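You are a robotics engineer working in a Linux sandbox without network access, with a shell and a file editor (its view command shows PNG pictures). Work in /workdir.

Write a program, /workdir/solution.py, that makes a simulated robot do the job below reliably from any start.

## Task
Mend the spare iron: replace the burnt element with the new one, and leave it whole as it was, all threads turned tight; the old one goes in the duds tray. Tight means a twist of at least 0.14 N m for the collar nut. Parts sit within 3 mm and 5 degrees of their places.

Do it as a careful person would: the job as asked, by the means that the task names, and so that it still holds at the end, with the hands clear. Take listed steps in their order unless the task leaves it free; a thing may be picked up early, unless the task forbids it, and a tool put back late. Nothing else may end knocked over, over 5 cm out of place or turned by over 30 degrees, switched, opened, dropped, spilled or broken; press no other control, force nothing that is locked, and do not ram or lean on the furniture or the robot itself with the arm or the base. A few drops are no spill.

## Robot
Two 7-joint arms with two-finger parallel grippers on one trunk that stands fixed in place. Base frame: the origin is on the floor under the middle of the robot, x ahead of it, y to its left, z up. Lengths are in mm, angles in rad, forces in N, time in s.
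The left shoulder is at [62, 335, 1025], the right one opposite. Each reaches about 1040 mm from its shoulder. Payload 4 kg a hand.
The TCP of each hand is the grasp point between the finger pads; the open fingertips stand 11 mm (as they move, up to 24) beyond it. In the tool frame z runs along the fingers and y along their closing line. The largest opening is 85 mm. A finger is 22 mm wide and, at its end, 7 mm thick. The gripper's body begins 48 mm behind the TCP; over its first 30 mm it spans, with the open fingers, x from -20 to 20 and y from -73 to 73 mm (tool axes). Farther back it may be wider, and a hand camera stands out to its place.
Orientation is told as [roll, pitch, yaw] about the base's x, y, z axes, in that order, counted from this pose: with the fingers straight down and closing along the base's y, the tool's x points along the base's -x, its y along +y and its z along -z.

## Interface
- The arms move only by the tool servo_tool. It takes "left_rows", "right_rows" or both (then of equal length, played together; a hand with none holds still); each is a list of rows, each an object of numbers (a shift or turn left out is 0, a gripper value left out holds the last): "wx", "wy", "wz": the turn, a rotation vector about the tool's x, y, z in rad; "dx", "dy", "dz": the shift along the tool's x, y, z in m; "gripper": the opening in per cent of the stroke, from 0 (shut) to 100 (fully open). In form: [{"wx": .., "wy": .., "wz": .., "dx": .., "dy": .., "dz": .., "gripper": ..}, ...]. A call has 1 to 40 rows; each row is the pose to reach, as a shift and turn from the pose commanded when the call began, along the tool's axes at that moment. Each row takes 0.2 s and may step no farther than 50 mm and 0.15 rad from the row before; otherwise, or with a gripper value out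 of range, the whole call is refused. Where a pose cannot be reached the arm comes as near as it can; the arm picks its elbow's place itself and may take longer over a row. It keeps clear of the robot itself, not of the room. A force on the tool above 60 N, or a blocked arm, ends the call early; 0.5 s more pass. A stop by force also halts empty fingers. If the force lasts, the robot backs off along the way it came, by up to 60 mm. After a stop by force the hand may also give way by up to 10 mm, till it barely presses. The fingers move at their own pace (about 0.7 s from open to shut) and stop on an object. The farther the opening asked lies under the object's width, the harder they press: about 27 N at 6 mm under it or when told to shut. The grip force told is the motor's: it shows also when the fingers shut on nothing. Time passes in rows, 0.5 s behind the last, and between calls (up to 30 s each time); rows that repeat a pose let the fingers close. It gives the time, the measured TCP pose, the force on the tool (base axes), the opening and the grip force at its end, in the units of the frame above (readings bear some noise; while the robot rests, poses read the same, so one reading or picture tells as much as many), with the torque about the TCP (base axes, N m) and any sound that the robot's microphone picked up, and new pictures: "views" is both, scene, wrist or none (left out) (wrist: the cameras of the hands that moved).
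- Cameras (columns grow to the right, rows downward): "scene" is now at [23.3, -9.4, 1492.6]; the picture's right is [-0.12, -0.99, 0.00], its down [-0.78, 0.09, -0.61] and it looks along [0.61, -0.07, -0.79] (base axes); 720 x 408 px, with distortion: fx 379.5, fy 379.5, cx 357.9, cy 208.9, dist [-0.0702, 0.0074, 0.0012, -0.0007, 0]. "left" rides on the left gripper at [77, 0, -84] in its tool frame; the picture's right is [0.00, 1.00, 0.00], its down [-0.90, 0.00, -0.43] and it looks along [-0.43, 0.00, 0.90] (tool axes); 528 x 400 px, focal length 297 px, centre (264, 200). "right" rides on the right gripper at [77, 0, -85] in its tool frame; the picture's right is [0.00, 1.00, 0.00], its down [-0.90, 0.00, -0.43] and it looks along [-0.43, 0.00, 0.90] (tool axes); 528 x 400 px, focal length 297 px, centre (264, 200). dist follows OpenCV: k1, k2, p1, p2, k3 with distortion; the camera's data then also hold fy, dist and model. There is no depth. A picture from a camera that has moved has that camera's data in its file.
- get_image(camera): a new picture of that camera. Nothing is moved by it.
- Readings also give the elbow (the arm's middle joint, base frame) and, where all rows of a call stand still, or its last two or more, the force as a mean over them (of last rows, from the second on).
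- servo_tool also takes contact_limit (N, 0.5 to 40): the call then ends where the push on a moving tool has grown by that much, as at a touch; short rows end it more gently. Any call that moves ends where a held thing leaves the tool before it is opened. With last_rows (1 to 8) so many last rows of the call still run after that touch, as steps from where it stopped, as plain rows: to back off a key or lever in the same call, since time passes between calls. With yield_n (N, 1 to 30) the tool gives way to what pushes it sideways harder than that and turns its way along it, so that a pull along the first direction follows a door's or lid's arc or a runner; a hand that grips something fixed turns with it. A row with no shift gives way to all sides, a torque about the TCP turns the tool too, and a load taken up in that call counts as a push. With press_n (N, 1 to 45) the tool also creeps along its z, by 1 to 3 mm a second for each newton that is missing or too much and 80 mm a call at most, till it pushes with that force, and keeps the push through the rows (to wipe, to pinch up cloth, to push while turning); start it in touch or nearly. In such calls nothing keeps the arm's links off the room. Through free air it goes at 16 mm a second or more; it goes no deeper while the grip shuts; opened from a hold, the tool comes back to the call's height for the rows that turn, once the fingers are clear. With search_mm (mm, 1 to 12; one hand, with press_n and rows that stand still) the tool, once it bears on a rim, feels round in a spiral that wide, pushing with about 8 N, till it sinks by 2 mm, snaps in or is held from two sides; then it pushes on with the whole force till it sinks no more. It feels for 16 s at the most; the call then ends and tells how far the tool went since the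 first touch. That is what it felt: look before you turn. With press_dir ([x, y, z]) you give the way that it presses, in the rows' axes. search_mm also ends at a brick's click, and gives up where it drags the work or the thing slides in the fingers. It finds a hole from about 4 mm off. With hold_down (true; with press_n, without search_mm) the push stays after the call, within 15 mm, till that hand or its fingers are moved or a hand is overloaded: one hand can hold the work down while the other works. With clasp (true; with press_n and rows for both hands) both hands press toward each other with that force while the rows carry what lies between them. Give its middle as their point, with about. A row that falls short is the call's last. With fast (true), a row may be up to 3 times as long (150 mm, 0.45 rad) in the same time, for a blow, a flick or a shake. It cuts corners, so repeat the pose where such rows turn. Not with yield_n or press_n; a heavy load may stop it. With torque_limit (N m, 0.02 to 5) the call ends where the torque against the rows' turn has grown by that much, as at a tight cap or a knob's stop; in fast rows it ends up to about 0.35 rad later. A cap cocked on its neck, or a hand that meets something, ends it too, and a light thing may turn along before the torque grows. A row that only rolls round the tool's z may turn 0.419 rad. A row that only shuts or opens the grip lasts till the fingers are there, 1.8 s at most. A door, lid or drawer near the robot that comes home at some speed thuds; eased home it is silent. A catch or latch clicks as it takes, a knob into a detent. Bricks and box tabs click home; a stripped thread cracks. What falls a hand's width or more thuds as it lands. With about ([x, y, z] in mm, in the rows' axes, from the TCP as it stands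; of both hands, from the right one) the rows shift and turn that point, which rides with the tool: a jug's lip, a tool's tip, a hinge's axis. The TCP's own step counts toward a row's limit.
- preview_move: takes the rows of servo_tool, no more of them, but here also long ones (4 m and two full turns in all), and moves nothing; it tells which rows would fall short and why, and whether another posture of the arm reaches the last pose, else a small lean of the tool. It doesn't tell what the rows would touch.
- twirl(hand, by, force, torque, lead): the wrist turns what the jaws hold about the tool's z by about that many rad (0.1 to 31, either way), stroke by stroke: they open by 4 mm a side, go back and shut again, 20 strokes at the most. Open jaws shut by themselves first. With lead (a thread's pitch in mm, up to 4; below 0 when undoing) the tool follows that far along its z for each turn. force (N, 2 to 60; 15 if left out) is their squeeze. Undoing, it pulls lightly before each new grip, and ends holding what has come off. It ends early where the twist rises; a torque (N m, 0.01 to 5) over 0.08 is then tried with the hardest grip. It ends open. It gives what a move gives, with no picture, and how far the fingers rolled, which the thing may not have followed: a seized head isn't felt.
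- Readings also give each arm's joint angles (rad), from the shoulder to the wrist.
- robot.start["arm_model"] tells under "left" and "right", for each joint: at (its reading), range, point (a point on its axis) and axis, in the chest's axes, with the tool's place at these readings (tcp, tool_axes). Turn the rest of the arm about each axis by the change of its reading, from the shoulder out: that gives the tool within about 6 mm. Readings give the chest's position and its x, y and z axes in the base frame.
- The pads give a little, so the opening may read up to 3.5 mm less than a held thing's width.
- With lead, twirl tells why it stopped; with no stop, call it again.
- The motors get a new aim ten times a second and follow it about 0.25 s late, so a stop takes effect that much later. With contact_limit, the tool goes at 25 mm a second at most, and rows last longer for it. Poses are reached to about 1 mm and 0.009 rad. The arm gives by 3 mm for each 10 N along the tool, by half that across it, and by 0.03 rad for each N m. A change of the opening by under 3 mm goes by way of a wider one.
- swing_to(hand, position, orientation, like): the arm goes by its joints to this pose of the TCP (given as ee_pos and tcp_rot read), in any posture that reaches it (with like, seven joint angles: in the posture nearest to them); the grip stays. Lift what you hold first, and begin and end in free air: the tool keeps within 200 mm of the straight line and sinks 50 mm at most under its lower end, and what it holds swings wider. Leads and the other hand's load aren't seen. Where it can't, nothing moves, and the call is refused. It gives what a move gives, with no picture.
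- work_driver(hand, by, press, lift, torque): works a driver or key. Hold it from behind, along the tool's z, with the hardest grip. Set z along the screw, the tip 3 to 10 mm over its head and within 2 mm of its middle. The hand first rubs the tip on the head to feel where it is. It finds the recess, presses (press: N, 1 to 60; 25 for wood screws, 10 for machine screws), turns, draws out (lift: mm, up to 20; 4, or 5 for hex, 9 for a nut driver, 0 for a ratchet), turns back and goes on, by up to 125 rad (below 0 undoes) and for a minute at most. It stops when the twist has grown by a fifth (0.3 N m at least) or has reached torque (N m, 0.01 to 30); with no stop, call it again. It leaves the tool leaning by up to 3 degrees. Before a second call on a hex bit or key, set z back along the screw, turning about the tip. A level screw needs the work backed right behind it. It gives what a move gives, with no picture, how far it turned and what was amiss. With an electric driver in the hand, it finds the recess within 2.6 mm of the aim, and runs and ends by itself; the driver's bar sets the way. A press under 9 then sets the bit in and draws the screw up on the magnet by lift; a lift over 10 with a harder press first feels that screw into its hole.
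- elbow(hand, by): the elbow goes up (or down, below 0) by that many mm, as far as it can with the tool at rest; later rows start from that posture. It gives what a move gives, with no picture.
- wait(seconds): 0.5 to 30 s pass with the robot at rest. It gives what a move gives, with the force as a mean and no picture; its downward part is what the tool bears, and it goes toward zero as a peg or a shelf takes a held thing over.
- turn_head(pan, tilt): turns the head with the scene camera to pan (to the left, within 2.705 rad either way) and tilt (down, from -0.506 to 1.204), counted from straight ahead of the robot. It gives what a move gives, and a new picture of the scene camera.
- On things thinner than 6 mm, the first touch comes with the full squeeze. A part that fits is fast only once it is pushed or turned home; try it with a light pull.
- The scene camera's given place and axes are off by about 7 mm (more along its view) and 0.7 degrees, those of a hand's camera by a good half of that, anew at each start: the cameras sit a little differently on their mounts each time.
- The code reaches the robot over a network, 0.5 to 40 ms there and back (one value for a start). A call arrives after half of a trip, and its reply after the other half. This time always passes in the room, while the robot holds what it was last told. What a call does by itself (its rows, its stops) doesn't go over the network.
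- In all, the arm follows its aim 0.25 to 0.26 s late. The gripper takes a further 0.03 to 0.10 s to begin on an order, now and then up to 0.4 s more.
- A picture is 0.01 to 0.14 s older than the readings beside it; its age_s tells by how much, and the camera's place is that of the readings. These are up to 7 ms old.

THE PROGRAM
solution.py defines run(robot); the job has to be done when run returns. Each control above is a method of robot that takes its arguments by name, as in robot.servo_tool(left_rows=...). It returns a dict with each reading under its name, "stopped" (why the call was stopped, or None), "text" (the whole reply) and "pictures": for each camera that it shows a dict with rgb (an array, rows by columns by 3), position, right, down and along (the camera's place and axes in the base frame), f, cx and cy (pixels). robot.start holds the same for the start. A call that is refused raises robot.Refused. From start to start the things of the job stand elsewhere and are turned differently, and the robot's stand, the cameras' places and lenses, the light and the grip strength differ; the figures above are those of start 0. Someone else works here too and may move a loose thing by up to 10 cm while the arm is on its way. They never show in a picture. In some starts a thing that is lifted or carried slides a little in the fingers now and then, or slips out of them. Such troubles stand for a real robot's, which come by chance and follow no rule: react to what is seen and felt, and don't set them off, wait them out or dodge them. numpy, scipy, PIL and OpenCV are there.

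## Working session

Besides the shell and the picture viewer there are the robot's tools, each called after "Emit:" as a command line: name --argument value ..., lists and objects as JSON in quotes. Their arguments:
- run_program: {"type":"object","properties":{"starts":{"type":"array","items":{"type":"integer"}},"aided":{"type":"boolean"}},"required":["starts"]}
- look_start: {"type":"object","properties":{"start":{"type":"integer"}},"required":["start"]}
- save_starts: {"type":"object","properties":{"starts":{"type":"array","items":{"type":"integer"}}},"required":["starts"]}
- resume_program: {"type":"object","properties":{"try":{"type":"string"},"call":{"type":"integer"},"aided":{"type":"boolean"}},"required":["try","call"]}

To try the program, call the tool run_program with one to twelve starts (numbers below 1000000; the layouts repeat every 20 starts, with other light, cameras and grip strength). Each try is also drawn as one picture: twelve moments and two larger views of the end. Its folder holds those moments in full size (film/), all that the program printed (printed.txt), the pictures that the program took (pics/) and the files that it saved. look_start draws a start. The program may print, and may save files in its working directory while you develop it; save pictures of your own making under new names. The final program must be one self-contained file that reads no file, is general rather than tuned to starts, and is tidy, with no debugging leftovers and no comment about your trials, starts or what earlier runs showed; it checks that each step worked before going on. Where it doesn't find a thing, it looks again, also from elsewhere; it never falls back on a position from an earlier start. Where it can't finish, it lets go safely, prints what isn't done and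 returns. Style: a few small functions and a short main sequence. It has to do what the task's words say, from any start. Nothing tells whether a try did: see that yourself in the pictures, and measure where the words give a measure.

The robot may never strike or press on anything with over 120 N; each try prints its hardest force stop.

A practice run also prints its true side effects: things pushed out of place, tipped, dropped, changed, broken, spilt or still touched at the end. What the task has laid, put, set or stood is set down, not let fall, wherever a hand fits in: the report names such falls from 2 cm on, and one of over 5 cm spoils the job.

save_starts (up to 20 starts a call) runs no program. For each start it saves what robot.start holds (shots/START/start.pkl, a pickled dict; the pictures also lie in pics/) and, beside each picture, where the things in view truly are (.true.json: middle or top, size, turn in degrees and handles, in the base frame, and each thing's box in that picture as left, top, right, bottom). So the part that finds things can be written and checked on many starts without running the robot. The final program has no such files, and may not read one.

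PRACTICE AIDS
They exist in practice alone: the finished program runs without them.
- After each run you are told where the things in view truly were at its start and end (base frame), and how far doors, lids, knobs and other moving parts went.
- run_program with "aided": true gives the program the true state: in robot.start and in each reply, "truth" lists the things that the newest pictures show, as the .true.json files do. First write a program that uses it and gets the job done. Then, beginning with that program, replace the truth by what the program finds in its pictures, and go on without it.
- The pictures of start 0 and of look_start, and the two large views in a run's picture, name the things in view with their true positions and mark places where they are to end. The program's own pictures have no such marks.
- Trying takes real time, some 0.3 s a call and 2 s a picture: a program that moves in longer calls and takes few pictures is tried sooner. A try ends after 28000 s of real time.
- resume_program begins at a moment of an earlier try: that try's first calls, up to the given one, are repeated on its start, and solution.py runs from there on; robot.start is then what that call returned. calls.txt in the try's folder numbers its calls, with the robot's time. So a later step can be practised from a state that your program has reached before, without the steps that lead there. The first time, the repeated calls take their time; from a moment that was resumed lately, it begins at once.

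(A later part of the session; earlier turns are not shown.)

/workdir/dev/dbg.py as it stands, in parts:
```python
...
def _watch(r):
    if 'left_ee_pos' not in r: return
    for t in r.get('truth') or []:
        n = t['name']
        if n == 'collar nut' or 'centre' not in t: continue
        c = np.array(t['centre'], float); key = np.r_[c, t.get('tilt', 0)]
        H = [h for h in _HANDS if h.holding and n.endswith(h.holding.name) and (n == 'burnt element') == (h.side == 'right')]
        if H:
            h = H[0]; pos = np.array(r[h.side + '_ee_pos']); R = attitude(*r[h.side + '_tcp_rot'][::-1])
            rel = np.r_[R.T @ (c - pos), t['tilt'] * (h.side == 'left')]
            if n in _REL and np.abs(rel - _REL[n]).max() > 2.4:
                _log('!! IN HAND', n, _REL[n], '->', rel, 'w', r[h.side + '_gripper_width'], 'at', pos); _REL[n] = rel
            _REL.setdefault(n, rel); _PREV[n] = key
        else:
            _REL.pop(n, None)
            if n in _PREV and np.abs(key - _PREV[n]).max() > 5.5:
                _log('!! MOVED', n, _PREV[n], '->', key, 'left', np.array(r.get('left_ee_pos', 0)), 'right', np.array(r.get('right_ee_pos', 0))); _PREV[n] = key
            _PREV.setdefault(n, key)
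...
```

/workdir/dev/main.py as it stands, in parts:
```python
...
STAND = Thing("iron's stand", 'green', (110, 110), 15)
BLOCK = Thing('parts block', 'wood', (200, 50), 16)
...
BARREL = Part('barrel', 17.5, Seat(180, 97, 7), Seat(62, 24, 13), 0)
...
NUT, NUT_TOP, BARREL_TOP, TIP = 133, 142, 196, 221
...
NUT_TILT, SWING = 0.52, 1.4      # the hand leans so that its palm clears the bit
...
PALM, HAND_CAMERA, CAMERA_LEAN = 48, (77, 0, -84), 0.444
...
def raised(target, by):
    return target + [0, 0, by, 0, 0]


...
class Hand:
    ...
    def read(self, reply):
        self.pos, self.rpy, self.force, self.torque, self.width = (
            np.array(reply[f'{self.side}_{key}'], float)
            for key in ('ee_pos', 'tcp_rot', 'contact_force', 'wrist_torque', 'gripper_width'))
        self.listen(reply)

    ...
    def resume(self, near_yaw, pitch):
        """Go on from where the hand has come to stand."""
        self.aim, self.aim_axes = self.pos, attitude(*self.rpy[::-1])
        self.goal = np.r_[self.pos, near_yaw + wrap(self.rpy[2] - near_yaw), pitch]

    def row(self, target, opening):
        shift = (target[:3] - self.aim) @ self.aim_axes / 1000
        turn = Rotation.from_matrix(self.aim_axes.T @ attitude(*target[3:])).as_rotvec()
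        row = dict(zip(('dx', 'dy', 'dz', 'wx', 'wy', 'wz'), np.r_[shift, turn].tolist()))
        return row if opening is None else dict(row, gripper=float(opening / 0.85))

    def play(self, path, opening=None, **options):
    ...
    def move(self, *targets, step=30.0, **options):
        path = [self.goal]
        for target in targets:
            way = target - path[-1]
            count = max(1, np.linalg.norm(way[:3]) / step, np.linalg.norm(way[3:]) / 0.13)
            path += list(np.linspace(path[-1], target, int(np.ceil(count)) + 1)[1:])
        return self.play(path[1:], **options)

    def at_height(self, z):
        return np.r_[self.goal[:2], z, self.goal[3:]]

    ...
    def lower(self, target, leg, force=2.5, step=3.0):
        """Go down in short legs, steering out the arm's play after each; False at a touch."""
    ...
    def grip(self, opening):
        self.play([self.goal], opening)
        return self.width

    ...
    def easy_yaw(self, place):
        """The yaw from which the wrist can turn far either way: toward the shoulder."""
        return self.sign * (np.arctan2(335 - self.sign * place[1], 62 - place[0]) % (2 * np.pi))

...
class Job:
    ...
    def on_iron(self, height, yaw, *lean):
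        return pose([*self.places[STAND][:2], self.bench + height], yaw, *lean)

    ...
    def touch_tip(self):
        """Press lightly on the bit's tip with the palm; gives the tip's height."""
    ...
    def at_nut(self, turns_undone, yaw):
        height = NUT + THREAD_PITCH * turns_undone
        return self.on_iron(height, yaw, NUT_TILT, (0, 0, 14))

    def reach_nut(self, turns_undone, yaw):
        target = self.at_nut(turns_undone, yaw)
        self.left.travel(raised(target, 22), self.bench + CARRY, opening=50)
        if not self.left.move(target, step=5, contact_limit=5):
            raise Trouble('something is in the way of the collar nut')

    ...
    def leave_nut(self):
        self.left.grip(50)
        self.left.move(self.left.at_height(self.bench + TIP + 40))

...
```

```bash
cd /workdir && grep -v "fit \[\|approach\|look_round" runs/018_start50/log.txt | sed 's/stopped in row \([0-9]*\) (\(left\|right\) hand): the force on the tool changed by as much as was asked/touch r\1/' | cut -c1-200
```

```text
[26] t=41.8 l [ 450.1 -105.8  952.8] w 50.4 touch r15
[27] touch_tip -> 1000.8
[27] measure_iron -> True [ 450.31 -105.14    0.  ] 779.8 [-0.86 -1.26  5.61  0.1   0.25 -0.4 ]
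[30] survey -> None [444.    60.    -0.02] [ 413.   -259.     -0.02]
[62] undo_nut -> None
[72] take barrel -> True 17.5 85.1
[85] t=169.2 l [442.1  60.6 842.4] w 17.5 touch r3
[86] t=170.7 l [441.8  61.  842.4] w 17.5 touch r5
[88] insert -> True None
[97] t=186.0 l [ 449.1 -105.5  977.5] w 12.2 heard: pop
[98] take bit -> True 12.2 85.1
[112] t=203.4 l [401.8  62.4 832.4] w 12.2 touch r2
[113] t=204.8 l [401.9  62.2 832.5] w 12.2 touch r4
[115] insert -> True pop
[126] take element -> True 28.0 6.3
[130] !! MOVED solid-core lead [ 630. -520.  782.    0.] -> [ 630. -542.  782.    0.] left [ 298.7  578.6 1099. ] right [ 435.5 -271.   947.1]
[130] !! MOVED solid-core lead [ 630. -542.  782.    0.] -> [ 630. -564.  782.    0.] left [ 298.7  578.6 1099. ] right [ 435.5 -271.   947.1]
[131] !! MOVED solid-core lead [ 630. -564.  782.    0.] -> [ 630. -520.  782.    0.] left [ 298.7  578.6 1099.1] right [ 435.4 -270.9  947.4]
[131] !! MOVED solid-core lead [ 630. -520.  782.    0.] -> [ 630. -542.  782.    0.] left [ 298.7  578.6 1099.1] right [ 435.4 -270.9  947.4]
[131] !! MOVED solid-core lead [ 630. -542.  782.    0.] -> [ 630. -564.  782.    0.] left [ 298.7  578.6 1099.1] right [ 435.4 -270.9  947.4]
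[133] !! MOVED solid-core lead [ 630. -564.  782.    0.] -> [ 630. -520.  782.    0.] left [ 298.6  578.6 1099.1] right [ 435.3 -271.6  898.3]
[133] !! MOVED solid-core lead [ 630. -520.  782.    0.] -> [ 630. -542.  782.    0.] left [ 298.6  578.6 1099.1] right [ 435.3 -271.6  898.3]
[133] !! MOVED solid-core lead [ 630. -542.  782.    0.] -> [ 630. -564.  782.    0.] left [ 298.6  578.6 1099.1] right [ 435.3 -271.6  898.3]
[134] !! MOVED solid-core lead [ 630. -564.  782.    0.] -> [ 630. -520.  782.    0.] left [ 298.6  578.6 1099.1] right [ 435.5 -272.8  850.2]
[134] !! MOVED solid-core lead [ 630. -520.  782.    0.] -> [ 630. -542.  782.    0.] left [ 298.6  578.6 1099.1] right [ 435.5 -272.8  850.2]
[134] !! MOVED solid-core lead [ 630. -542.  782.    0.] -> [ 630. -564.  782.    0.] left [ 298.6  578.6 1099.1] right [ 435.5 -272.8  850.2]
[135] t=245.7 r [ 433.4 -274.3  813.9] w 6.3 touch r12
[135] !! MOVED solid-core lead [ 630. -564.  782.    0.] -> [ 630. -520.  782.    0.] left [ 298.6  578.6 1099.1] right [ 433.4 -274.3  813.9]
[135] !! MOVED solid-core lead [ 630. -520.  782.    0.] -> [ 630. -542.  782.    0.] left [ 298.6  578.6 1099.1] right [ 433.4 -274.3  813.9]
[135] !! MOVED solid-core lead [ 630. -542.  782.    0.] -> [ 630. -564.  782.    0.] left [ 298.6  578.6 1099.1] right [ 433.4 -274.3  813.9]
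[136] !! MOVED burnt element [ 418. -274.  799.   68.] -> [ 426. -274.  790.   95.] left [ 298.7  578.6 1099.1] right [ 434.2 -274.4  813.6]
[136] !! MOVED solid-core lead [ 630. -564.  782.    0.] -> [ 630. -520.  782.    0.] left [ 298.7  578.6 1099.1] right [ 434.2 -274.4  813.6]
[136] !! MOVED solid-core lead [ 630. -520.  782.    0.] -> [ 630. -542.  782.    0.] left [ 298.7  578.6 1099.1] right [ 434.2 -274.4  813.6]
[136] !! MOVED solid-core lead [ 630. -542.  782.    0.] -> [ 630. -564.  782.    0.] left [ 298.7  578.6 1099.1] right [ 434.2 -274.4  813.6]
[137] !! MOVED solid-core lead [ 630. -564.  782.    0.] -> [ 630. -520.  782.    0.] left [ 298.6  578.6 1099.1] right [ 434.4 -274.6  949.3]
[137] !! MOVED solid-core lead [ 630. -520.  782.    0.] -> [ 630. -542.  782.    0.] left [ 298.6  578.6 1099.1] right [ 434.4 -274.6  949.3]
[137] !! MOVED solid-core lead [ 630. -542.  782.    0.] -> [ 630. -564.  782.    0.] left [ 298.6  578.6 1099.1] right [ 434.4 -274.6  949.3]
[138] !! MOVED solid-core lead [ 630. -564.  782.    0.] -> [ 630. -520.  782.    0.] left [ 298.7  578.7 1099.1] right [ 418.7 -270.6 1080. ]
[141] discard_element -> None
[156] take element -> True 6.5 22.0
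[163] t=285.7 l [ 449.8 -105.2  955.3] w 6.5 heard: snap | touch r3
[164] t=287.9 l [ 449.6 -105.1  955.2] w 6.5 touch r7
[166] insert -> True snap
[181] take bit -> True 12.1 22.0
[187] t=316.1 l [ 449.5 -104.7  995.9] w 12.1 heard: pop
[191] t=321.3 l [ 450.2 -104.6  961.6] w 12.1 heard: snap | touch r3
[192] t=323.3 l [ 450.3 -105.5  961.9] w 12.1 touch r7
[194] insert -> True snap
[209] take barrel -> True 17.6 22.0
[223] t=361.2 l [ 450.9 -105.2  960. ] w 17.6 touch r4
[224] t=363.2 l [ 450.8 -105.4  960. ] w 17.6 touch r7
[226] insert -> True snap
[255] t=450.8 l [449.6 -97.4 925.6] w 30.9 stopped in row 18 (left hand): the torque grew by the amount asked
[256]    twist [0.   0.05 0.13] [0.1 0.3 2. ]
[257]    twist [0.03 0.02 0.13] [-2.5  1.7  2.8]
[258]    twist [-0.05  0.06  0.23] [-0.4 -0.1  2.3]
[259]    twist [-0.01  0.01  0.29] [-1.3  0.7  2.2]
[260]    twist [0.   0.07 0.36] [-1.5 -0.7  2.4]
[260] cinch -> True
[263] run_nut_down -> True
[267] t=470.7 l [ 450.1 -105.8  952.9] w 49.9 touch r16
[268] touch_tip -> 1000.9
```

```bash
cd /workdir && sed -i "s/if n == 'collar nut' or 'centre' not in t: continue/if n in ('collar nut', 'solid-core lead') or 'centre' not in t: continue/" dev/dbg.py && cat dev/main.py dev/dbg.py > solution.py && python3 -c "import solution" && cat > dev/sum.sh <<'EOF'
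#!/bin/bash
# usage: dev/sum.sh 019  -> unusual lines of every try of that batch
for d in runs/$1_start*; do echo "== $d: $(head -c 200 $d/printed.txt | tr '\n' ' ')"
grep -E '!!|False|went|reach|thud|Error|crack|blocked|left the tool|leaves' $d/log.txt | grep -v 'MOVED burnt element.* 7[89][0-9]\. .*left' | sed 's/ left \[.*right \[.*//; s/  */ /g' | cut -c1-170 | head -${2:-8}
done
EOF
chmod +x dev/sum.sh
```

```text
(no output)
```

Emit:
run_program --starts '[43,46,52,53,54,55,56,57,58,59]' --aided true

```text
start 43: the program ran to its end; ended at 479 s after 267 calls; force stops 0; side effects: none; picture: runs/019_start43/film.png
truly, at the start (base frame, mm): hollow copper bit middle [400.0, -105.0, 964.0], turned -90.0 degrees; steel barrel middle [400.0, -105.0, 945.0], turned -90.0 degrees; new element middle [300.0, 40.0, 819.0], turned -81.0 degrees; collar nut middle [400.0, -105.0, 913.0], turned -90.0 degrees; duds top [408.0, -260.0, 784.0], turned -77.0 degrees; iron parts block middle [379.0, 53.0, 797.0], turned -81.0 degrees; spare iron stand middle [400.0, -105.0, 847.0], turned -90.0 degrees; duds tray middle [408.0, -260.0, 792.0], turned -77.0 degrees; parts scale tare button middle [536.0, -400.0, 799.0], slid to -0.0 (shut 0.0, open 2.0)
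truly, at the end (base frame, mm): hollow copper bit middle [400.0, -105.0, 964.0], turned -95.0 degrees; steel barrel middle [400.0, -105.0, 945.0], turned -96.0 degrees; collar nut middle [400.0, -105.0, 913.0], turned -49.0 degrees; burnt element middle [420.0, -260.0, 790.0], turned -75.0 degrees; duds top [408.0, -260.0, 784.0], turned -77.0 degrees; parts scale tare button middle [536.0, -400.0, 799.0], slid to -0.0 (shut 0.0, open 2.0); scrap tray middle [555.0, -700.0, 791.0], turned -90.0 degrees; solid-core lead middle [580.0, -564.0, 782.0], turned 4.0 degrees; solid-core lead middle [580.0, -542.0, 782.0], turned -1.0 degrees; solid-core lead middle [580.0, -520.0, 782.0], turned -6.0 degrees; flux brush middle [584.0, -464.0, 784.0], turned 3.0 degrees
truly, parts that move: parts scale tare button slides from 0 (shut) to 2 (open) mm: -0 at the start, -0 to -0 on the way, -0 at the end
The iron is mended.

start 46: the program ran to its end; ended at 442 s after 236 calls; force stops 0; side effects: none; picture: runs/019_start46/film.png
truly, at the start (base frame, mm): hollow copper bit middle [450.0, -105.0, 964.0], turned -90.0 degrees; steel barrel middle [450.0, -105.0, 945.0], turned -90.0 degrees; new element middle [375.0, 10.0, 819.0], turned -85.0 degrees; collar nut middle [450.0, -105.0, 913.0], turned -90.0 degrees; duds top [440.0, -259.0, 784.0], turned -70.0 degrees; iron parts block middle [455.0, 16.0, 797.0], turned -85.0 degrees; spare iron stand middle [450.0, -105.0, 847.0], turned -90.0 degrees
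truly, at the end (base frame, mm): hollow copper bit middle [448.0, -104.0, 965.0], turned -68.0 degrees; steel barrel middle [448.0, -103.0, 945.0], turned -93.0 degrees; collar nut middle [448.0, -104.0, 917.0], turned -65.0 degrees; burnt element middle [445.0, -254.0, 790.0], turned -67.0 degrees; duds top [440.0, -259.0, 784.0], turned -70.0 degrees
truly, parts that move: parts scale tare button slides from 0 (shut) to 2 (open) mm: -0 at the start, -0 to -0 on the way, -0 at the end
Stopped: the barrel slipped out of the fingers. Not done: put the barrel back; tighten the collar nut; check that all is home.

start 52: the program ran to its end; ended at 488 s after 277 calls; force stops 0; side effects: none; picture: runs/019_start52/film.png
truly, at the start (base frame, mm): hollow copper bit middle [450.0, 95.0, 964.0], turned -90.0 degrees; steel barrel middle [450.0, 95.0, 945.0], turned -90.0 degrees; new element middle [359.0, 239.0, 819.0], turned -86.0 degrees; collar nut middle [450.0, 95.0, 913.0], turned -90.0 degrees; duds top [422.0, -68.0, 784.0], turned -101.0 degrees; duds tray middle [422.0, -68.0, 792.0], turned -101.0 degrees; parts scale tare button middle [586.0, -200.0, 799.0], slid to -0.0 (shut 0.0, open 2.0); spare iron stand middle [450.0, 95.0, 847.0], turned -90.0 degrees; iron parts block middle [439.0, 245.0, 797.0], turned -86.0 degrees; parts scale middle [672.0, -145.0, 789.0], turned -90.0 degrees; flux brush middle [634.0, -264.0, 784.0], turned 3.0 degrees; solid-core lead middle [630.0, -320.0, 782.0], turned -6.0 degrees
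truly, at the end (base frame, mm): steel barrel middle [451.0, 95.0, 945.0], turned -91.0 degrees; collar nut middle [450.0, 95.0, 913.0], turned -56.0 degrees; burnt element middle [427.0, -69.0, 790.0], turned -97.0 degrees; duds top [422.0, -68.0, 784.0], turned -101.0 degrees; scrap tray middle [605.0, -500.0, 791.0], turned -90.0 degrees
truly, parts that move: parts scale tare button slides from 0 (shut) to 2 (open) mm: -0 at the start, -0 to -0 on the way, -0 at the end
The iron is mended.

start 53: the program ran to its end; ended at 482 s after 277 calls; force stops 0; side effects: none; picture: runs/019_start53/film.png
truly, at the start (base frame, mm): hollow copper bit middle [500.0, -5.0, 964.0], turned -90.0 degrees; steel barrel middle [500.0, -5.0, 945.0], turned -90.0 degrees; new element middle [421.0, 125.0, 819.0], turned -86.0 degrees; collar nut middle [500.0, -5.0, 913.0], turned -90.0 degrees; duds top [479.0, -167.0, 784.0], turned -83.0 degrees; spare iron stand middle [500.0, -5.0, 847.0], turned -90.0 degrees; iron parts block middle [501.0, 131.0, 797.0], turned -86.0 degrees
truly, at the end (base frame, mm): steel barrel middle [500.0, -5.0, 945.0], turned -91.0 degrees; collar nut middle [500.0, -5.0, 913.0], turned -51.0 degrees; burnt element middle [485.0, -169.0, 790.0], turned -77.0 degrees; duds top [479.0, -167.0, 784.0], turned -83.0 degrees
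truly, parts that move: parts scale tare button slides from 0 (shut) to 2 (open) mm: -0 at the start, -0 to -0 on the way, -0 at the end; left table drawer slides from 0 (shut) to 320 (open) mm: 0 at the start, 0 to 0 on the way, 0 at the end
The iron is mended.

start 54: the program ran to its end; ended at 501 s after 284 calls; force stops 0; side effects: none; picture: runs/019_start54/film.png
truly, at the start (base frame, mm): hollow copper bit middle [400.0, -55.0, 964.0], turned -90.0 degrees; steel barrel middle [400.0, -55.0, 945.0], turned -90.0 degrees; new element middle [298.0, 116.0, 819.0], turned -94.0 degrees; collar nut middle [400.0, -55.0, 913.0], turned -90.0 degrees; duds top [393.0, -236.0, 784.0], turned -88.0 degrees; spare iron stand middle [400.0, -55.0, 847.0], turned -90.0 degrees; iron parts block middle [378.0, 110.0, 797.0], turned -94.0 degrees; duds tray middle [393.0, -236.0, 792.0], turned -88.0 degrees
truly, at the end (base frame, mm): hollow copper bit middle [400.0, -55.0, 964.0], turned -89.0 degrees; steel barrel middle [399.0, -55.0, 945.0], turned -90.0 degrees; collar nut middle [400.0, -55.0, 913.0], turned -45.0 degrees; burnt element middle [397.0, -232.0, 790.0], turned -83.0 degrees; duds top [393.0, -236.0, 784.0], turned -88.0 degrees; scrap tray middle [555.0, -650.0, 791.0], turned -90.0 degrees; solid-core lead middle [580.0, -514.0, 782.0], turned 4.0 degrees; solid-core lead middle [580.0, -492.0, 782.0], turned -1.0 degrees; solid-core lead middle [580.0, -470.0, 782.0], turned -6.0 degrees; parts scale tare button middle [536.0, -350.0, 799.0], slid to -0.0 (shut 0.0, open 2.0)
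truly, parts that move: parts scale tare button slides from 0 (shut) to 2 (open) mm: -0 at the start, -0 to -0 on the way, -0 at the end
The iron is mended.

start 55: the program ran to its end; ended at 497 s after 283 calls; force stops 0; side effects: none; picture: runs/019_start55/film.png
truly, at the start (base frame, mm): hollow copper bit middle [550.0, -5.0, 964.0], turned -90.0 degrees; steel barrel middle [550.0, -5.0, 945.0], turned -90.0 degrees; new element middle [475.0, 108.0, 819.0], turned -90.0 degrees; collar nut middle [550.0, -5.0, 913.0], turned -90.0 degrees; duds top [560.0, -149.0, 784.0], turned -99.0 degrees; duds tray middle [560.0, -149.0, 792.0], turned -99.0 degrees; spare iron stand middle [550.0, -5.0, 847.0], turned -90.0 degrees; iron parts block middle [555.0, 108.0, 797.0], turned -90.0 degrees; parts scale tare button middle [686.0, -300.0, 799.0], slid to -0.0 (shut 0.0, open 2.0)
truly, at the end (base frame, mm): hollow copper bit middle [550.0, -5.0, 964.0], turned -91.0 degrees; steel barrel middle [550.0, -5.0, 945.0], turned -90.0 degrees; collar nut middle [550.0, -5.0, 913.0], turned -48.0 degrees; burnt element middle [561.0, -155.0, 790.0], turned -98.0 degrees; duds top [560.0, -149.0, 784.0], turned -99.0 degrees
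truly, parts that move: parts scale tare button slides from 0 (shut) to 2 (open) mm: -0 at the start, -0 to -0 on the way, -0 at the end
The iron is mended.

start 56: the program ran to its end; ended at 502 s after 285 calls; force stops 0; side effects: none; picture: runs/019_start56/film.png
truly, at the start (base frame, mm): hollow copper bit middle [400.0, -55.0, 964.0], turned -90.0 degrees; steel barrel middle [400.0, -55.0, 945.0], turned -90.0 degrees; new element middle [300.0, 79.0, 819.0], turned -102.0 degrees; collar nut middle [400.0, -55.0, 913.0], turned -90.0 degrees; duds top [361.0, -220.0, 784.0], turned -89.0 degrees; iron parts block middle [379.0, 62.0, 797.0], turned -102.0 degrees; spare iron stand middle [400.0, -55.0, 847.0], turned -90.0 degrees; duds tray middle [361.0, -220.0, 792.0], turned -89.0 degrees; parts scale tare button middle [536.0, -350.0, 799.0], slid to -0.0 (shut 0.0, open 2.0)
truly, at the end (base frame, mm): hollow copper bit middle [400.0, -55.0, 964.0], turned -89.0 degrees; steel barrel middle [400.0, -55.0, 945.0], turned -88.0 degrees; collar nut middle [400.0, -55.0, 913.0], turned -49.0 degrees; burnt element middle [367.0, -217.0, 790.0], turned -83.0 degrees; duds top [361.0, -220.0, 784.0], turned -89.0 degrees; scrap tray middle [555.0, -650.0, 791.0], turned -90.0 degrees; solid-core lead middle [580.0, -514.0, 782.0], turned 4.0 degrees; solid-core lead middle [580.0, -492.0, 782.0], turned -1.0 degrees; solid-core lead middle [580.0, -470.0, 782.0], turned -6.0 degrees; parts scale tare button middle [536.0, -350.0, 799.0], slid to -0.0 (shut 0.0, open 2.0)
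truly, parts that move: parts scale tare button slides from 0 (shut) to 2 (open) mm: -0 at the start, -0 to -0 on the way, -0 at the end
The iron is mended.

start 57: the program ran to its end; ended at 500 s after 280 calls; force stops 0; side effects: none; picture: runs/019_start57/film.png
truly, at the start (base frame, mm): hollow copper bit middle [400.0, 95.0, 964.0], turned -90.0 degrees; steel barrel middle [400.0, 95.0, 945.0], turned -90.0 degrees; new element middle [325.0, 191.0, 819.0], turned -88.0 degrees; collar nut middle [400.0, 95.0, 913.0], turned -90.0 degrees; duds top [365.0, -41.0, 784.0], turned -111.0 degrees; duds tray middle [365.0, -41.0, 792.0], turned -111.0 degrees; iron parts block middle [405.0, 193.0, 797.0], turned -88.0 degrees; spare iron stand middle [400.0, 95.0, 847.0], turned -90.0 degrees; parts scale tare button middle [536.0, -200.0, 799.0], slid to -0.0 (shut 0.0, open 2.0)
truly, at the end (base frame, mm): hollow copper bit middle [399.0, 95.0, 964.0], turned -82.0 degrees; steel barrel middle [399.0, 95.0, 945.0], turned -90.0 degrees; new element middle [400.0, 95.0, 937.0], turned -89.0 degrees; collar nut middle [400.0, 95.0, 913.0], turned -49.0 degrees; burnt element middle [371.0, -44.0, 790.0], turned -106.0 degrees; duds top [365.0, -41.0, 784.0], turned -111.0 degrees; scrap tray middle [555.0, -500.0, 791.0], turned -90.0 degrees
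truly, parts that move: parts scale tare button slides from 0 (shut) to 2 (open) mm: -0 at the start, -0 to -0 on the way, -0 at the end
The iron is mended.

start 58: the program ran to its end; ended at 507 s after 285 calls; force stops 0; side effects: none; picture: runs/019_start58/film.png
truly, at the start (base frame, mm): hollow copper bit middle [350.0, -5.0, 964.0], turned -90.0 degrees; steel barrel middle [350.0, -5.0, 945.0], turned -90.0 degrees; new element middle [275.0, 99.0, 819.0], turned -78.0 degrees; collar nut middle [350.0, -5.0, 913.0], turned -90.0 degrees; duds top [321.0, -172.0, 784.0], turned -120.0 degrees; parts scale tare button middle [486.0, -300.0, 799.0], slid to -0.0 (shut 0.0, open 2.0); iron parts block middle [354.0, 116.0, 797.0], turned -78.0 degrees; duds tray middle [321.0, -172.0, 792.0], turned -120.0 degrees; spare iron stand middle [350.0, -5.0, 847.0], turned -90.0 degrees; parts scale middle [572.0, -245.0, 789.0], turned -90.0 degrees; flux brush middle [534.0, -364.0, 784.0], turned 3.0 degrees; bench rag middle [623.0, 34.0, 783.0], its own corners [[457.0, 203.0, 784.0], [455.0, -120.0, 783.0], [778.0, -129.0, 784.0], [781.0, 195.0, 783.0]], 100% lying open; solid-core lead middle [530.0, -420.0, 782.0], turned -6.0 degrees; solid-core lead middle [530.0, -442.0, 782.0], turned -1.0 degrees; lid middle [820.0, -85.0, 990.0], turned -90.0 degrees; solid-core lead middle [530.0, -464.0, 782.0], turned 4.0 degrees
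truly, at the end (base frame, mm): hollow copper bit middle [350.0, -5.0, 963.0], turned -91.0 degrees; steel barrel middle [349.0, -5.0, 945.0], turned -91.0 degrees; collar nut middle [350.0, -5.0, 913.0], turned -47.0 degrees; burnt element middle [318.0, -175.0, 790.0], turned -115.0 degrees; duds top [321.0, -172.0, 784.0], turned -120.0 degrees; scrap tray middle [505.0, -600.0, 791.0], turned -90.0 degrees; solid-core lead middle [530.0, -464.0, 782.0], turned 4.0 degrees; solid-core lead middle [530.0, -442.0, 782.0], turned -1.0 degrees; solid-core lead middle [530.0, -420.0, 782.0], turned -6.0 degrees; test key middle [625.0, -592.0, 816.0], slid to -0.0 (shut 0.0, open 2.0); left table drawer middle [403.0, -540.0, 671.0], slid to 0.0 (shut 0.0, open 320.0); flux brush middle [534.0, -364.0, 784.0], turned 3.0 degrees
truly, parts that move: parts scale tare button slides from 0 (shut) to 2 (open) mm: -0 at the start, -0 to -0 on the way, -0 at the end; test key slides from 0 (shut) to 2 (open) mm: -0 at the start, -0 to -0 on the way, -0 at the end; left table drawer slides from 0 (shut) to 320 (open) mm: 0 at the start, 0 to 0 on the way, 0 at the end
Stopped: the element does not stay home in its socket. Not done: check that all is home.

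start 59: the program ran to its end; ended at 518 s after 285 calls; force stops 0; side effects: none; picture: runs/019_start59/film.png
truly, at the start (base frame, mm): hollow copper bit middle [450.0, -5.0, 964.0], turned -90.0 degrees; steel barrel middle [450.0, -5.0, 945.0], turned -90.0 degrees; new element middle [373.0, 97.0, 819.0], turned -79.0 degrees; collar nut middle [450.0, -5.0, 913.0], turned -90.0 degrees; duds top [431.0, -164.0, 784.0], turned -60.0 degrees; duds tray middle [431.0, -164.0, 792.0], turned -60.0 degrees; parts scale tare button middle [586.0, -300.0, 799.0], slid to -0.0 (shut 0.0, open 2.0); spare iron stand middle [450.0, -5.0, 847.0], turned -90.0 degrees; iron parts block middle [452.0, 112.0, 797.0], turned -79.0 degrees; parts scale middle [672.0, -245.0, 789.0], turned -90.0 degrees; flux brush middle [634.0, -364.0, 784.0], turned 3.0 degrees
truly, at the end (base frame, mm): steel barrel middle [449.0, -5.0, 945.0], turned -93.0 degrees; new element middle [450.0, -5.0, 937.0], turned -80.0 degrees; collar nut middle [450.0, -5.0, 913.0], turned -41.0 degrees; burnt element middle [442.0, -159.0, 790.0], turned -55.0 degrees; duds top [431.0, -164.0, 784.0], turned -60.0 degrees; scrap tray middle [605.0, -600.0, 791.0], turned -90.0 degrees
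truly, parts that move: parts scale tare button slides from 0 (shut) to 2 (open) mm: -0 at the start, -0 to -0 on the way, -0 at the end; left table drawer slides from 0 (shut) to 320 (open) mm: 0 at the start, 0 to 0 on the way, 0 at the end
The iron is mended.
```

```bash
cd /workdir && dev/sum.sh 019; f() { grep -v "fit \[\|approach\|look_round" $1 | sed 's/stopped in row \([0-9]*\) (\(left\|right\) hand): the force on the tool changed by as much as was asked/touch r\1/; s/  */ /g' | cut -c1-260; }; f runs/019_start46/log.txt | tail -12; echo; f runs/019_start58/log.txt | tail -32
```

```text
== runs/019_start43: The iron is mended. 
[185] t=319.2 l [ 398.1 -105.1 963.2] w 11.6 went: [-2.5, -0.6, -44.2] | heard: pop | sank
== runs/019_start46: Stopped: the barrel slipped out of the fingers. Not done: put the barrel back; tighten the collar nut; check that all is home. 
[164] t=284.4 l [ 449.6 -105.2 950.6] w 6.2 went: [-0.3, 0.4, -0.8] | heard: snap | sank
[225] t=374.9 l [ 444.9 -106.1 973.7] w 17.2 went: [-5.2, -0.8, -0.3]
[225] !! MOVED hollow copper bit [ 450. -105. 964. 0.] -> [ 445. -106. 965. 6.]
[225] !! IN HAND steel barrel [ 0.04 0.01 29.3 1. ] -> [ 1.9 0.13 27.71 7. ] w 17.2 at [ 444.9 -106.1 973.7]
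[227] t=393.0 l [ 446.3 -102.7 973. ] w 17.2 went: [0.8, 3.4, -0.8]
[227] !! IN HAND steel barrel [ 1.9 0.13 27.71 7. ] -> [ 1.13 -0.34 27.03 4. ] w 17.2 at [ 446.3 -102.7 973. ]
[229] t=411.2 l [ 444.6 -105.8 972.9] w 17.2 went: [-2.6, -1.6, 0.0]
[231] t=429.4 l [ 444.8 -107.7 971.9] w 17.2 went: [-2.1, -2.4, -0.3]
== runs/019_start52: The iron is mended. 
== runs/019_start53: The iron is mended. 
== runs/019_start54: The iron is mended. 
== runs/019_start55: The iron is mended. 
[169] t=295.1 l [551.1 -5.3 953.5] w 6.5 went: [0.4, -0.3, -0.8] | heard: snap | sank
== runs/019_start56: The iron is mended. 
[113] t=209.3 l [340.6 72.4 831.3] w 11.7 went: [1.0, 0.9, -18.0] | sank
[168] t=294.9 l [401.1 -55.4 955.2] w 6.3 went: [0.5, 0.3, -0.7] | heard: snap | sank
== runs/019_start57: The iron is mended. 
== runs/019_start58: Stopped: the element does not stay home in its socket. Not done: check that all is home. 
[114] t=210.5 l [314.1 107.3 831.8] w 11.9 went: [0.3, 0.5, -17.9] | sank
== runs/019_start59: The iron is mended. 
[228] t=378.8 l [450.7 -6. 972.3] w 17.2 went: [-1.2, -0.2, -0.2] | sank
[230] t=386.4 l [448. -5.9 960.4] w 17.2 went: [-2.8, -0.3, -11.9] | heard: pop | sank
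[225] !! IN HAND steel barrel [ 0.04 0.01 29.3 1. ] -> [ 1.9 0.13 27.71 7. ] w 17.2 at [ 444.9 -106.1 973.7]
[226] t=375.9 l [ 445.3 -106.1 973.7] w 17.2 touch r2
[227] t=393.0 l [ 446.3 -102.7 973. ] w 17.2 went: [0.8, 3.4, -0.8]
[227] !! IN HAND steel barrel [ 1.9 0.13 27.71 7. ] -> [ 1.13 -0.34 27.03 4. ] w 17.2 at [ 446.3 -102.7 973. ]
[228] t=394.1 l [ 447. -103.9 973.2] w 17.2 touch r3
[229] t=411.2 l [ 444.6 -105.8 972.9] w 17.2 went: [-2.6, -1.6, 0.0]
[230] t=412.2 l [ 446.3 -105.2 972.5] w 17.2 touch r3
[231] t=429.4 l [ 444.8 -107.7 971.9] w 17.2 went: [-2.1, -2.4, -0.3]
[231] !! IN HAND steel barrel [ 1.13 -0.34 27.03 4. ] -> [ 2.68 0.32 25.86 7. ] w 17.2 at [ 444.8 -107.7 971.9]
[232] t=432.5 l [ 443.5 -107.8 1038.2] w 0.0 stopped in row 14 (left hand): the held thing left the tool
[232] !! MOVED hollow copper bit [ 445. -106. 965. 6.] -> [ 448. -104. 965. 0.] left [ 443.5 -107.8 1038.2] right [ 300.6 -581.7 1098.5]
[232] !! IN HAND steel barrel [ 2.68 0.32 25.86 7. ] -> [ 5.5 -4.35 93.17 0. ] w 0.0 at [ 443.5 -107.8 1038.2]

[128] t=235.3 r [344.8 -10.6 975.3] w 6.4 heard: pop
[129] take element -> True 27.7 6.4
[138] t=253.6 r [ 328.4 -180.5 816. ] w 6.4 touch r12
[139] !! MOVED burnt element [ 313. -172. 799. 68.] -> [ 318. -175. 790. 95.] left [ 299.9 580.2 1099.4] right [ 328.4 -180.4 816. ]
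[144] discard_element -> None
[159] take element -> True 6.5 22.7
[166] t=293.6 l [349.6 -5.1 955.5] w 6.5 heard: snap | touch r3
[167] t=295.6 l [349.4 -5. 955.5] w 6.5 touch r7
[169] insert -> True snap
[184] take bit -> True 11.7 22.7
[190] t=323.3 l [349.9 -4.7 996.7] w 11.7 heard: pop
[194] t=328.4 l [349.2 -5. 963. ] w 11.7 heard: snap | touch r3
[195] t=330.2 l [349.3 -4.8 963. ] w 11.7 touch r6
[197] insert -> True snap
[212] take barrel -> True 17.0 22.7
[226] t=367.6 l [349.5 -5.6 959.7] w 17.0 touch r3
[227] t=369.6 l [349.5 -5.1 959.7] w 17.0 touch r7
[229] insert -> True snap
[258] t=457.0 l [348.7 2.2 924.9] w 31.1 stopped in row 16 (left hand): the torque grew by the amount asked
[259] twist [0.01 0.02 0.17] [-2.4 1.6 -0.4]
[260] twist [0.04 0. 0.18] [-2.1 2.2 0.5]
[261] twist [-0.04 0.01 0.25] [-2.4 1.9 0. ]
[262] twist [0.04 0.02 0.18] [-0.8 0.5 -0.1]
[263] twist [0.08 0.01 0.26] [-0.7 -0.8 0.2]
[263] cinch -> True
[266] run_nut_down -> True
[270] t=477.1 l [349.9 -5.8 952.8] w 50.4 heard: pop | touch r14
[271] touch_tip -> 1000.8
[275] t=487.0 l [350.5 -5.7 952.8] w 50.4 touch r14
[276] touch_tip -> 1000.8
[280] t=496.8 l [350.1 -5.4 952.7] w 50.4 touch r14
[281] touch_tip -> 1000.7
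```

```bash
cd /workdir
for f in runs/01[4689]*/log.txt; do echo -n "${f:5:12} "; awk '/take barrel -> True/{n++} n>=2' $f | grep -o "heard: [a-z, ]*\|insert[a-z ]* -> [A-Za-z]*\|run_nut_down\|touch_tip\|went: [^]]*\]" | sed 's/heard: //; s/insert.*-> True/IN/; s/run_nut_down/NUT/; s/touch_tip/tip/; s/went: //' | tr '\n' ' '; echo; done; sed -n '262,272p' runs/019_start58/calls.txt | cut -c1-150
```

```text
014_start0/l pop IN tip snap  tip NUT tip 
014_start4/l IN NUT tip 
016_start41/ IN NUT tip 
016_start42/ [-1.6, -0.3, 0.1] pop IN snap  tip NUT tip 
016_start43/ 
016_start45/ IN NUT tip 
016_start46/ IN NUT 
016_start47/ [0.1, -0.2, -4.2] pop  [-2.6, -0.8, -11.3] IN snap  tip NUT tip 
016_start48/ IN NUT tip 
016_start49/ IN NUT tip 
016_start50/ 
016_start51/ [-1.4, -0.7, -0.1] pop IN tip snap  tip NUT pop  tip snap  tip 
018_start50/ IN NUT tip 
019_start43/ IN NUT tip 
019_start46/ pop [-5.2, -0.8, -0.3] [0.8, 3.4, -0.8] [-2.6, -1.6, 0.0] [-2.1, -2.4, -0.3] 
019_start52/ IN NUT tip 
019_start53/ IN NUT tip 
019_start54/ pop  IN snap  tip NUT tip 
019_start55/ IN NUT tip 
019_start56/ IN NUT tip 
019_start57/ IN NUT tip 
019_start58/ IN NUT pop  tip tip tip 
019_start59/ pop  [-1.2, -0.2, -0.2] snap  [-2.8, -0.3, -11.9] pop  IN snap  tip NUT tip 
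262 461.6 s servo_tool
263 462.7 s servo_tool
264 463.6 s servo_tool
265 464.6 s servo_tool
266 465.9 s servo_tool
267 469.8 s servo_tool
268 471.8 s servo_tool
269 473.7 s servo_tool
270 477.1 s servo_tool
271 478.4 s servo_tool
272 479.8 s servo_tool
```

```bash
cd /workdir && grep "measure_iron\|survey" runs/019_start58/log.txt; cat > dev/x1.py <<'EOF'

def _run(robot):
    job = Job(robot); hand = job.left
    job.bench = 779.8; job.places = {STAND: np.array([350.0, -5.0, 0]), BLOCK: np.array([354, 116, 0.21])}
    hand.resume(hand.easy_yaw(job.places[STAND]), 0.0)
    def say(tag):
        r = robot.servo_tool(left_rows=[hand.row(hand.goal, None)] * 3); hand.read(r)
        T = {t['name']: t for t in r['truth']}
        print(tag, hand.last_sound, hand.pos, hand.force, [(T[n]['centre'], T[n]['tilt']) for n in ('new element', 'hollow copper bit', 'steel barrel') if n in T])
    say('start')
    target = job.on_iron(TIP - PALM, hand.goal[3])
    hand.lower(raised(target, -8), 24, force=6, step=1); say('touch')
    hand.move(raised(hand.goal, -2), step=0.5); say('deeper')
    c = hand.goal
    for d in ([1.5, 0], [-1.5, 0], [0, 1.5], [0, -1.5], [0, 0]):
        hand.move(c + [*d, 0, 0, 0], step=0.7); say(str(d))
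    hand.move(raised(hand.goal, -3), step=0.5); say('deeper')
    hand.move(raised(target, 15), step=5); say('off')
    hand.move(hand.at_height(job.bench + TIP + 40))
    middle = hand.easy_yaw(job.places[STAND])
    job.reach_nut(0, middle - SWING)
    for o in (26, 20, 12, 0, 26):
        r = robot.servo_tool(left_rows=[hand.row(hand.goal, o)] * 5); print('opening', o, r['left_gripper_width'], r['left_gripper_force'])
    tw = []
    for yaw in hand.goal[3] + 0.012 * np.arange(0, 40):
        hand.play([job.at_nut(0, yaw)] * 3)
        lever = np.r_[hand.pos[:2] - job.places[STAND][:2], 0] / 1000
        tw.append((hand.torque + np.cross(lever, hand.force))[2])
    print(np.round(tw, 2), hand.last_sound)
    hand.grip(50)
    job.leave_nut()
    job.touch_tip(); say('after press')
EOF
cat dev/main.py dev/dbg.py dev/x1.py > solution.py; python3 -c "import solution"
```

```text
[30] measure_iron -> True [349.82  -5.21   0.  ] 779.8 [ 1.6  -0.01  0.69 -0.5  -0.16  0.57]
[33] survey -> None [354.   114.     0.23] [ 317.   -172.     -0.52]
```

Emit:
resume_program --try "runs/019_start58" --call 281 --aided true

```text
start 58: the program ran to its end; ended at 605 s after 76 calls; force stops 0; side effects: none; picture: runs/020_start58/film.png
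truly, at the start (base frame, mm): hollow copper bit middle [350.0, -5.0, 964.0], turned -90.0 degrees; steel barrel middle [350.0, -5.0, 945.0], turned -90.0 degrees; new element middle [275.0, 99.0, 819.0], turned -78.0 degrees; collar nut middle [350.0, -5.0, 913.0], turned -90.0 degrees; duds top [321.0, -172.0, 784.0], turned -120.0 degrees; parts scale tare button middle [486.0, -300.0, 799.0], slid to -0.0 (shut 0.0, open 2.0); iron parts block middle [354.0, 116.0, 797.0], turned -78.0 degrees; duds tray middle [321.0, -172.0, 792.0], turned -120.0 degrees; spare iron stand middle [350.0, -5.0, 847.0], turned -90.0 degrees; parts scale middle [572.0, -245.0, 789.0], turned -90.0 degrees; flux brush middle [534.0, -364.0, 784.0], turned 3.0 degrees; bench rag middle [623.0, 34.0, 783.0], its own corners [[457.0, 203.0, 784.0], [455.0, -120.0, 783.0], [778.0, -129.0, 784.0], [781.0, 195.0, 783.0]], 100% lying open; solid-core lead middle [530.0, -420.0, 782.0], turned -6.0 degrees; solid-core lead middle [530.0, -442.0, 782.0], turned -1.0 degrees; lid middle [820.0, -85.0, 990.0], turned -90.0 degrees; solid-core lead middle [530.0, -464.0, 782.0], turned 4.0 degrees
truly, at the end (base frame, mm): hollow copper bit middle [350.0, -5.0, 964.0], turned -91.0 degrees; steel barrel middle [349.0, -5.0, 945.0], turned -91.0 degrees; collar nut middle [350.0, -5.0, 913.0], turned -29.0 degrees; burnt element middle [318.0, -175.0, 790.0], turned -115.0 degrees; duds top [321.0, -172.0, 784.0], turned -120.0 degrees; spare iron stand middle [350.0, -5.0, 847.0], turned -90.0 degrees; iron parts block middle [353.0, 115.0, 797.0], turned -78.0 degrees; duds tray middle [321.0, -172.0, 792.0], turned -120.0 degrees; bench rag middle [623.0, 34.0, 783.0], its own corners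 [[457.0, 203.0, 784.0], [455.0, -120.0, 783.0], [778.0, -129.0, 784.0], [781.0, 195.0, 783.0]], 100% lying open; parts scale tare button middle [486.0, -300.0, 799.0], slid to -0.0 (shut 0.0, open 2.0); parts scale middle [572.0, -245.0, 789.0], turned -90.0 degrees; scrap tray middle [505.0, -600.0, 791.0], turned -90.0 degrees; solid-core lead middle [530.0, -464.0, 782.0], turned 4.0 degrees; solid-core lead middle [530.0, -442.0, 782.0], turned -1.0 degrees; solid-core lead middle [530.0, -420.0, 782.0], turned -6.0 degrees; test key middle [625.0, -592.0, 816.0], slid to -0.0 (shut 0.0, open 2.0)
truly, parts that move: parts scale tare button slides from 0 (shut) to 2 (open) mm: -0 at the start, -0 to -0 on the way, -0 at the end; test key slides from 0 (shut) to 2 (open) mm: -0 at the start, -0 to -0 on the way, -0 at the end; left table drawer slides from 0 (shut) to 320 (open) mm: 0 at the start, 0 to 0 on the way, 0 at the end
start None [349.9  -4.9 968.2] [-0.1  0.2  0.3] [([350.0, -5.0, 937.0], 0), ([350.0, -5.0, 963.0], 0), ([349.0, -5.0, 945.0], 0)]
touch None [349.7  -5.  952.9] [ 1.  -0.3  0.2] [([350.0, -5.0, 937.0], 0), ([350.0, -5.0, 963.0], 0), ([349.0, -5.0, 945.0], 0)]
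deeper snap [349.8  -5.4 952.9] [-0.9  0.3  3.6] [([350.0, -5.0, 937.0], 0), ([350.0, -5.0, 964.0], 0), ([349.0, -5.0, 945.0], 0)]
[1.5, 0] snap [351.   -5.5 952.8] [-1.9 -0.6  4.2] [([350.0, -5.0, 937.0], 0), ([350.0, -5.0, 964.0], 1), ([350.0, -5.0, 945.0], 0)]
[-1.5, 0] snap [349.2  -5.4 952.7] [0.5 0.  4.2] [([350.0, -5.0, 937.0], 0), ([349.0, -5.0, 964.0], 0), ([349.0, -5.0, 945.0], 0)]
[0, 1.5] snap [349.6  -4.3 952.8] [ 0.7 -2.8  3.6] [([350.0, -5.0, 937.0], 0), ([350.0, -4.0, 964.0], 1), ([349.0, -5.0, 945.0], 0)]
[0, -1.5] snap [349.8  -6.5 952.8] [-0.5  1.   4.9] [([350.0, -5.0, 937.0], 0), ([350.0, -6.0, 964.0], 1), ([349.0, -5.0, 945.0], 0)]
[0, 0] snap [349.6  -5.5 952.9] [-0.4 -0.4  4.2] [([350.0, -5.0, 937.0], 0), ([350.0, -5.0, 964.0], 0), ([349.0, -5.0, 945.0], 0)]
deeper snap [350.4  -5.8 952.5] [ 0.  -0.1  9.7] [([350.0, -5.0, 937.0], 0), ([350.0, -5.0, 964.0], 0), ([349.0, -5.0, 945.0], 0)]
off pop [350.4  -4.9 968.6] [ 0.  -0.3  0.3] [([350.0, -5.0, 937.0], 0), ([350.0, -5.0, 963.0], 0), ([349.0, -5.0, 945.0], 0)]
opening 26 31.6 30.3
opening 20 31.6 40.4
opening 12 31.6 40.1
opening 0 31.6 40.3
opening 26 31.6 25.1
[ 0.   -0.2  -0.26 -0.18 -0.23 -0.18 -0.15 -0.17 -0.17 -0.18 -0.19 -0.23 -0.15 -0.12 -0.2  -0.24 -0.22 -0.19 -0.19 -0.2  -0.18 -0.18 -0.15 -0.17 -0.13 -0.18 -0.19 -0.17 -0.18 -0.12 -0.17 -0.04 -0.15
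 -0.14 -0.14 -0.11 -0.11 -0.11 -0.11 -0.12] pop
after press snap [348.9  -3.9 967.6] [-0.9  0.7 -0.3] [([350.0, -5.0, 937.0], 0), ([350.0, -5.0, 964.0], 0), ([349.0, -5.0, 945.0], 0)]
```

```bash
cd /workdir
grep "measure_iron\|survey" runs/019_start46/log.txt; grep -n "^\[21[0-9]\]\|^\[22[0-5]\]" runs/019_start46/log.txt | cut -c1-170; cat > dev/x2.py <<'EOF'

def _run(robot):
    job = Job(robot); hand = job.left
    job.bench = 779.9; job.places = {STAND: np.array([449.7, -105.2, 0])}
    hand.resume(hand.easy_yaw(job.places[STAND]), 0.0); hand.holding = BARREL
    target = job.on_iron(180, hand.goal[3])
    print(hand.pos, hand.rpy)
    hand.move(hand.at_height(target[2] + 16), step=2)
    for dy in (0, -0.8, 0.8, -1.6, 1.6):
        out = ''
        for dx in (-2.4, -1.6, -0.8, 0, 0.8, 1.6, 2.4):
            t = target + [dx, dy, 0, 0, 0]
            hand.lower(raised(t, 16), 3); hand.lower(raised(t, 14.5), 3)
            hand.last_sound = None
            ok = hand.lower(raised(t, 6), 12)
            out += ' %5.1f,%4.1f %s%s' % (*(hand.pos - target[:3])[:2], 'IN' if ok else '%2.0f' % (hand.pos[2] - target[2]), (hand.last_sound or ' ')[0])
            hand.move(hand.at_height(target[2] + 16), step=3)
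        print(out)
EOF
cat dev/main.py dev/dbg.py dev/x2.py > solution.py; python3 -c "import solution"
```

```text
[27] measure_iron -> True [ 450.03 -105.11    0.  ] 779.8 [-5.96 -4.23  2.91 -0.58 -0.13 -0.33]
[30] survey -> None [456.    15.     0.08] [ 437.   -268.      0.28]
56:[211] take barrel -> True 17.2 22.7
57:[222] t=355.4 l [ 450.9 -105.3  987.1] w 17.2 heard: pop
58:[224] t=357.7 l [ 450.  -105.3  974.4] w 17.2 stopped in row 2 (left hand): the force on the tool changed by as much as was asked
59:[225] t=374.9 l [ 444.9 -106.1  973.7] w 17.2 went: [-5.2, -0.8, -0.3]
60:[225] !! MOVED hollow copper bit [ 450. -105.  964.    0.] -> [ 445. -106.  965.    6.] left [ 444.9 -106.1  973.7] right [ 300.6 -581.7 1098.5]
61:[225] !! IN HAND steel barrel [ 0.04  0.01 29.3   1.  ] -> [ 1.9   0.13 27.71  7.  ] w 17.2 at [ 444.9 -106.1  973.7]
```

Emit:
resume_program --try "runs/019_start46" --call 224 --aided true

```text
start 46: the program ran to its end; ended at 483 s after 141 calls; force stops 0; side effects: si barrel is still touched; picture: runs/021_start46/film.png
truly, at the start (base frame, mm): hollow copper bit middle [450.0, -105.0, 964.0], turned -90.0 degrees; steel barrel middle [450.0, -105.0, 945.0], turned -90.0 degrees; new element middle [375.0, 10.0, 819.0], turned -85.0 degrees; collar nut middle [450.0, -105.0, 913.0], turned -90.0 degrees; duds top [440.0, -259.0, 784.0], turned -70.0 degrees; iron parts block middle [455.0, 16.0, 797.0], turned -85.0 degrees; spare iron stand middle [450.0, -105.0, 847.0], turned -90.0 degrees
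truly, at the end (base frame, mm): hollow copper bit middle [451.0, -104.0, 964.0], turned -92.0 degrees; steel barrel middle [451.0, -104.0, 947.0], turned -101.0 degrees; new element middle [451.0, -104.0, 937.0], turned -83.0 degrees; collar nut middle [450.0, -105.0, 919.0], turned -53.0 degrees; burnt element middle [445.0, -254.0, 790.0], turned -67.0 degrees; duds top [440.0, -259.0, 784.0], turned -70.0 degrees; spare iron stand middle [450.0, -105.0, 847.0], turned -90.0 degrees; iron parts block middle [456.0, 15.0, 797.0], turned -85.0 degrees; duds tray middle [440.0, -259.0, 792.0], turned -70.0 degrees; bench rag middle [723.0, -66.0, 783.0], its own corners [[557.0, 103.0, 784.0], [555.0, -220.0, 783.0], [878.0, -229.0, 784.0], [880.0, 95.0, 783.0]], 100% lying open; parts scale tare button middle [586.0, -400.0, 799.0], slid to -0.0 (shut 0.0, open 2.0); parts scale middle [672.0, -345.0, 789.0], turned -90.0 degrees; flux brush middle [634.0, -464.0, 784.0], turned 3.0 degrees
truly, parts that move: parts scale tare button slides from 0 (shut) to 2 (open) mm: -0 at the start, -0 to -0 on the way, -0 at the end; left table drawer slides from 0 (shut) to 320 (open) mm: 0 at the start, 0 to 0 on the way, 0 at the end
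[ 450.3 -105.1  974.5] [ 0.     0.002 -3.054]
   0.0, 0.2 14   -0.8, 0.0 14   -0.9, 0.1 14   -0.8,-0.2 14    0.4, 0.6 14    0.8,-0.4 16    1.2, 0.0 14 
   0.0,-0.2 14   -0.4,-0.3 17   -0.6,-0.3 14    0.0,-0.8 14    0.4,-0.4 14    0.7,-0.8 15    0.6,-0.5 15 
  -0.6, 0.2 14   -0.8, 0.6 14   -0.8, 0.8 16   -0.2, 0.8 14   -0.3, 0.8 14    0.5, 0.9 14    0.6, 0.7 14 
  -1.2,-0.6 14   -0.8,-0.3 14   -0.9,-0.8 14   -0.1,-1.0 14    0.6,-1.0 14   -0.2,-0.6 16    0.0,-0.6 15 
  -1.1,-0.1 14   -0.9, 0.7 14   -1.1, 1.6 14   -0.4, 1.3 14    0.8, 1.2 14    0.9, 1.1 14    0.7, 0.5 14
```

```bash
cd /workdir
python3 - <<'EOF'
import pickle, numpy as np
from PIL import Image
out=[]
for n,box in (('held_steelbarrel_842',(184,170,344,370)),('held_hollowbit_832',(184,170,344,370)),('cal1',(184,100,344,300)),('blk3',None),('ins_newelement_955',(184,170,344,370))):
    im=Image.fromarray(pickle.load(open(f'runs/012_start1/{n}.pkl','rb'))['P']['rgb'])
    if box: out.append(im.crop(box).resize((320,400),Image.LANCZOS))
W=Image.new('RGB',(320*len(out),400))
for i,o in enumerate(out): W.paste(o,(320*i,0))
W.save('/tmp/m.png')
EOF
ls runs/019_start43/ | head -40 | tr '\n' ' '
```

```text
calls.txt film film.png log.txt p001_scene.pkl p002_scene.pkl p003_scene.pkl p007_left.pkl p010_left.pkl p013_left.pkl p016_left.pkl p019_left.pkl p022_left.pkl p030_left.pkl p075_left.pkl p078_left.pkl p100_left.pkl p103_left.pkl p126_right.pkl p129_right.pkl p137_right.pkl p141_left.pkl p144_left.pkl p166_left.pkl p169_left.pkl p192_left.pkl p195_left.pkl pics printed.txt solution.py 
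```

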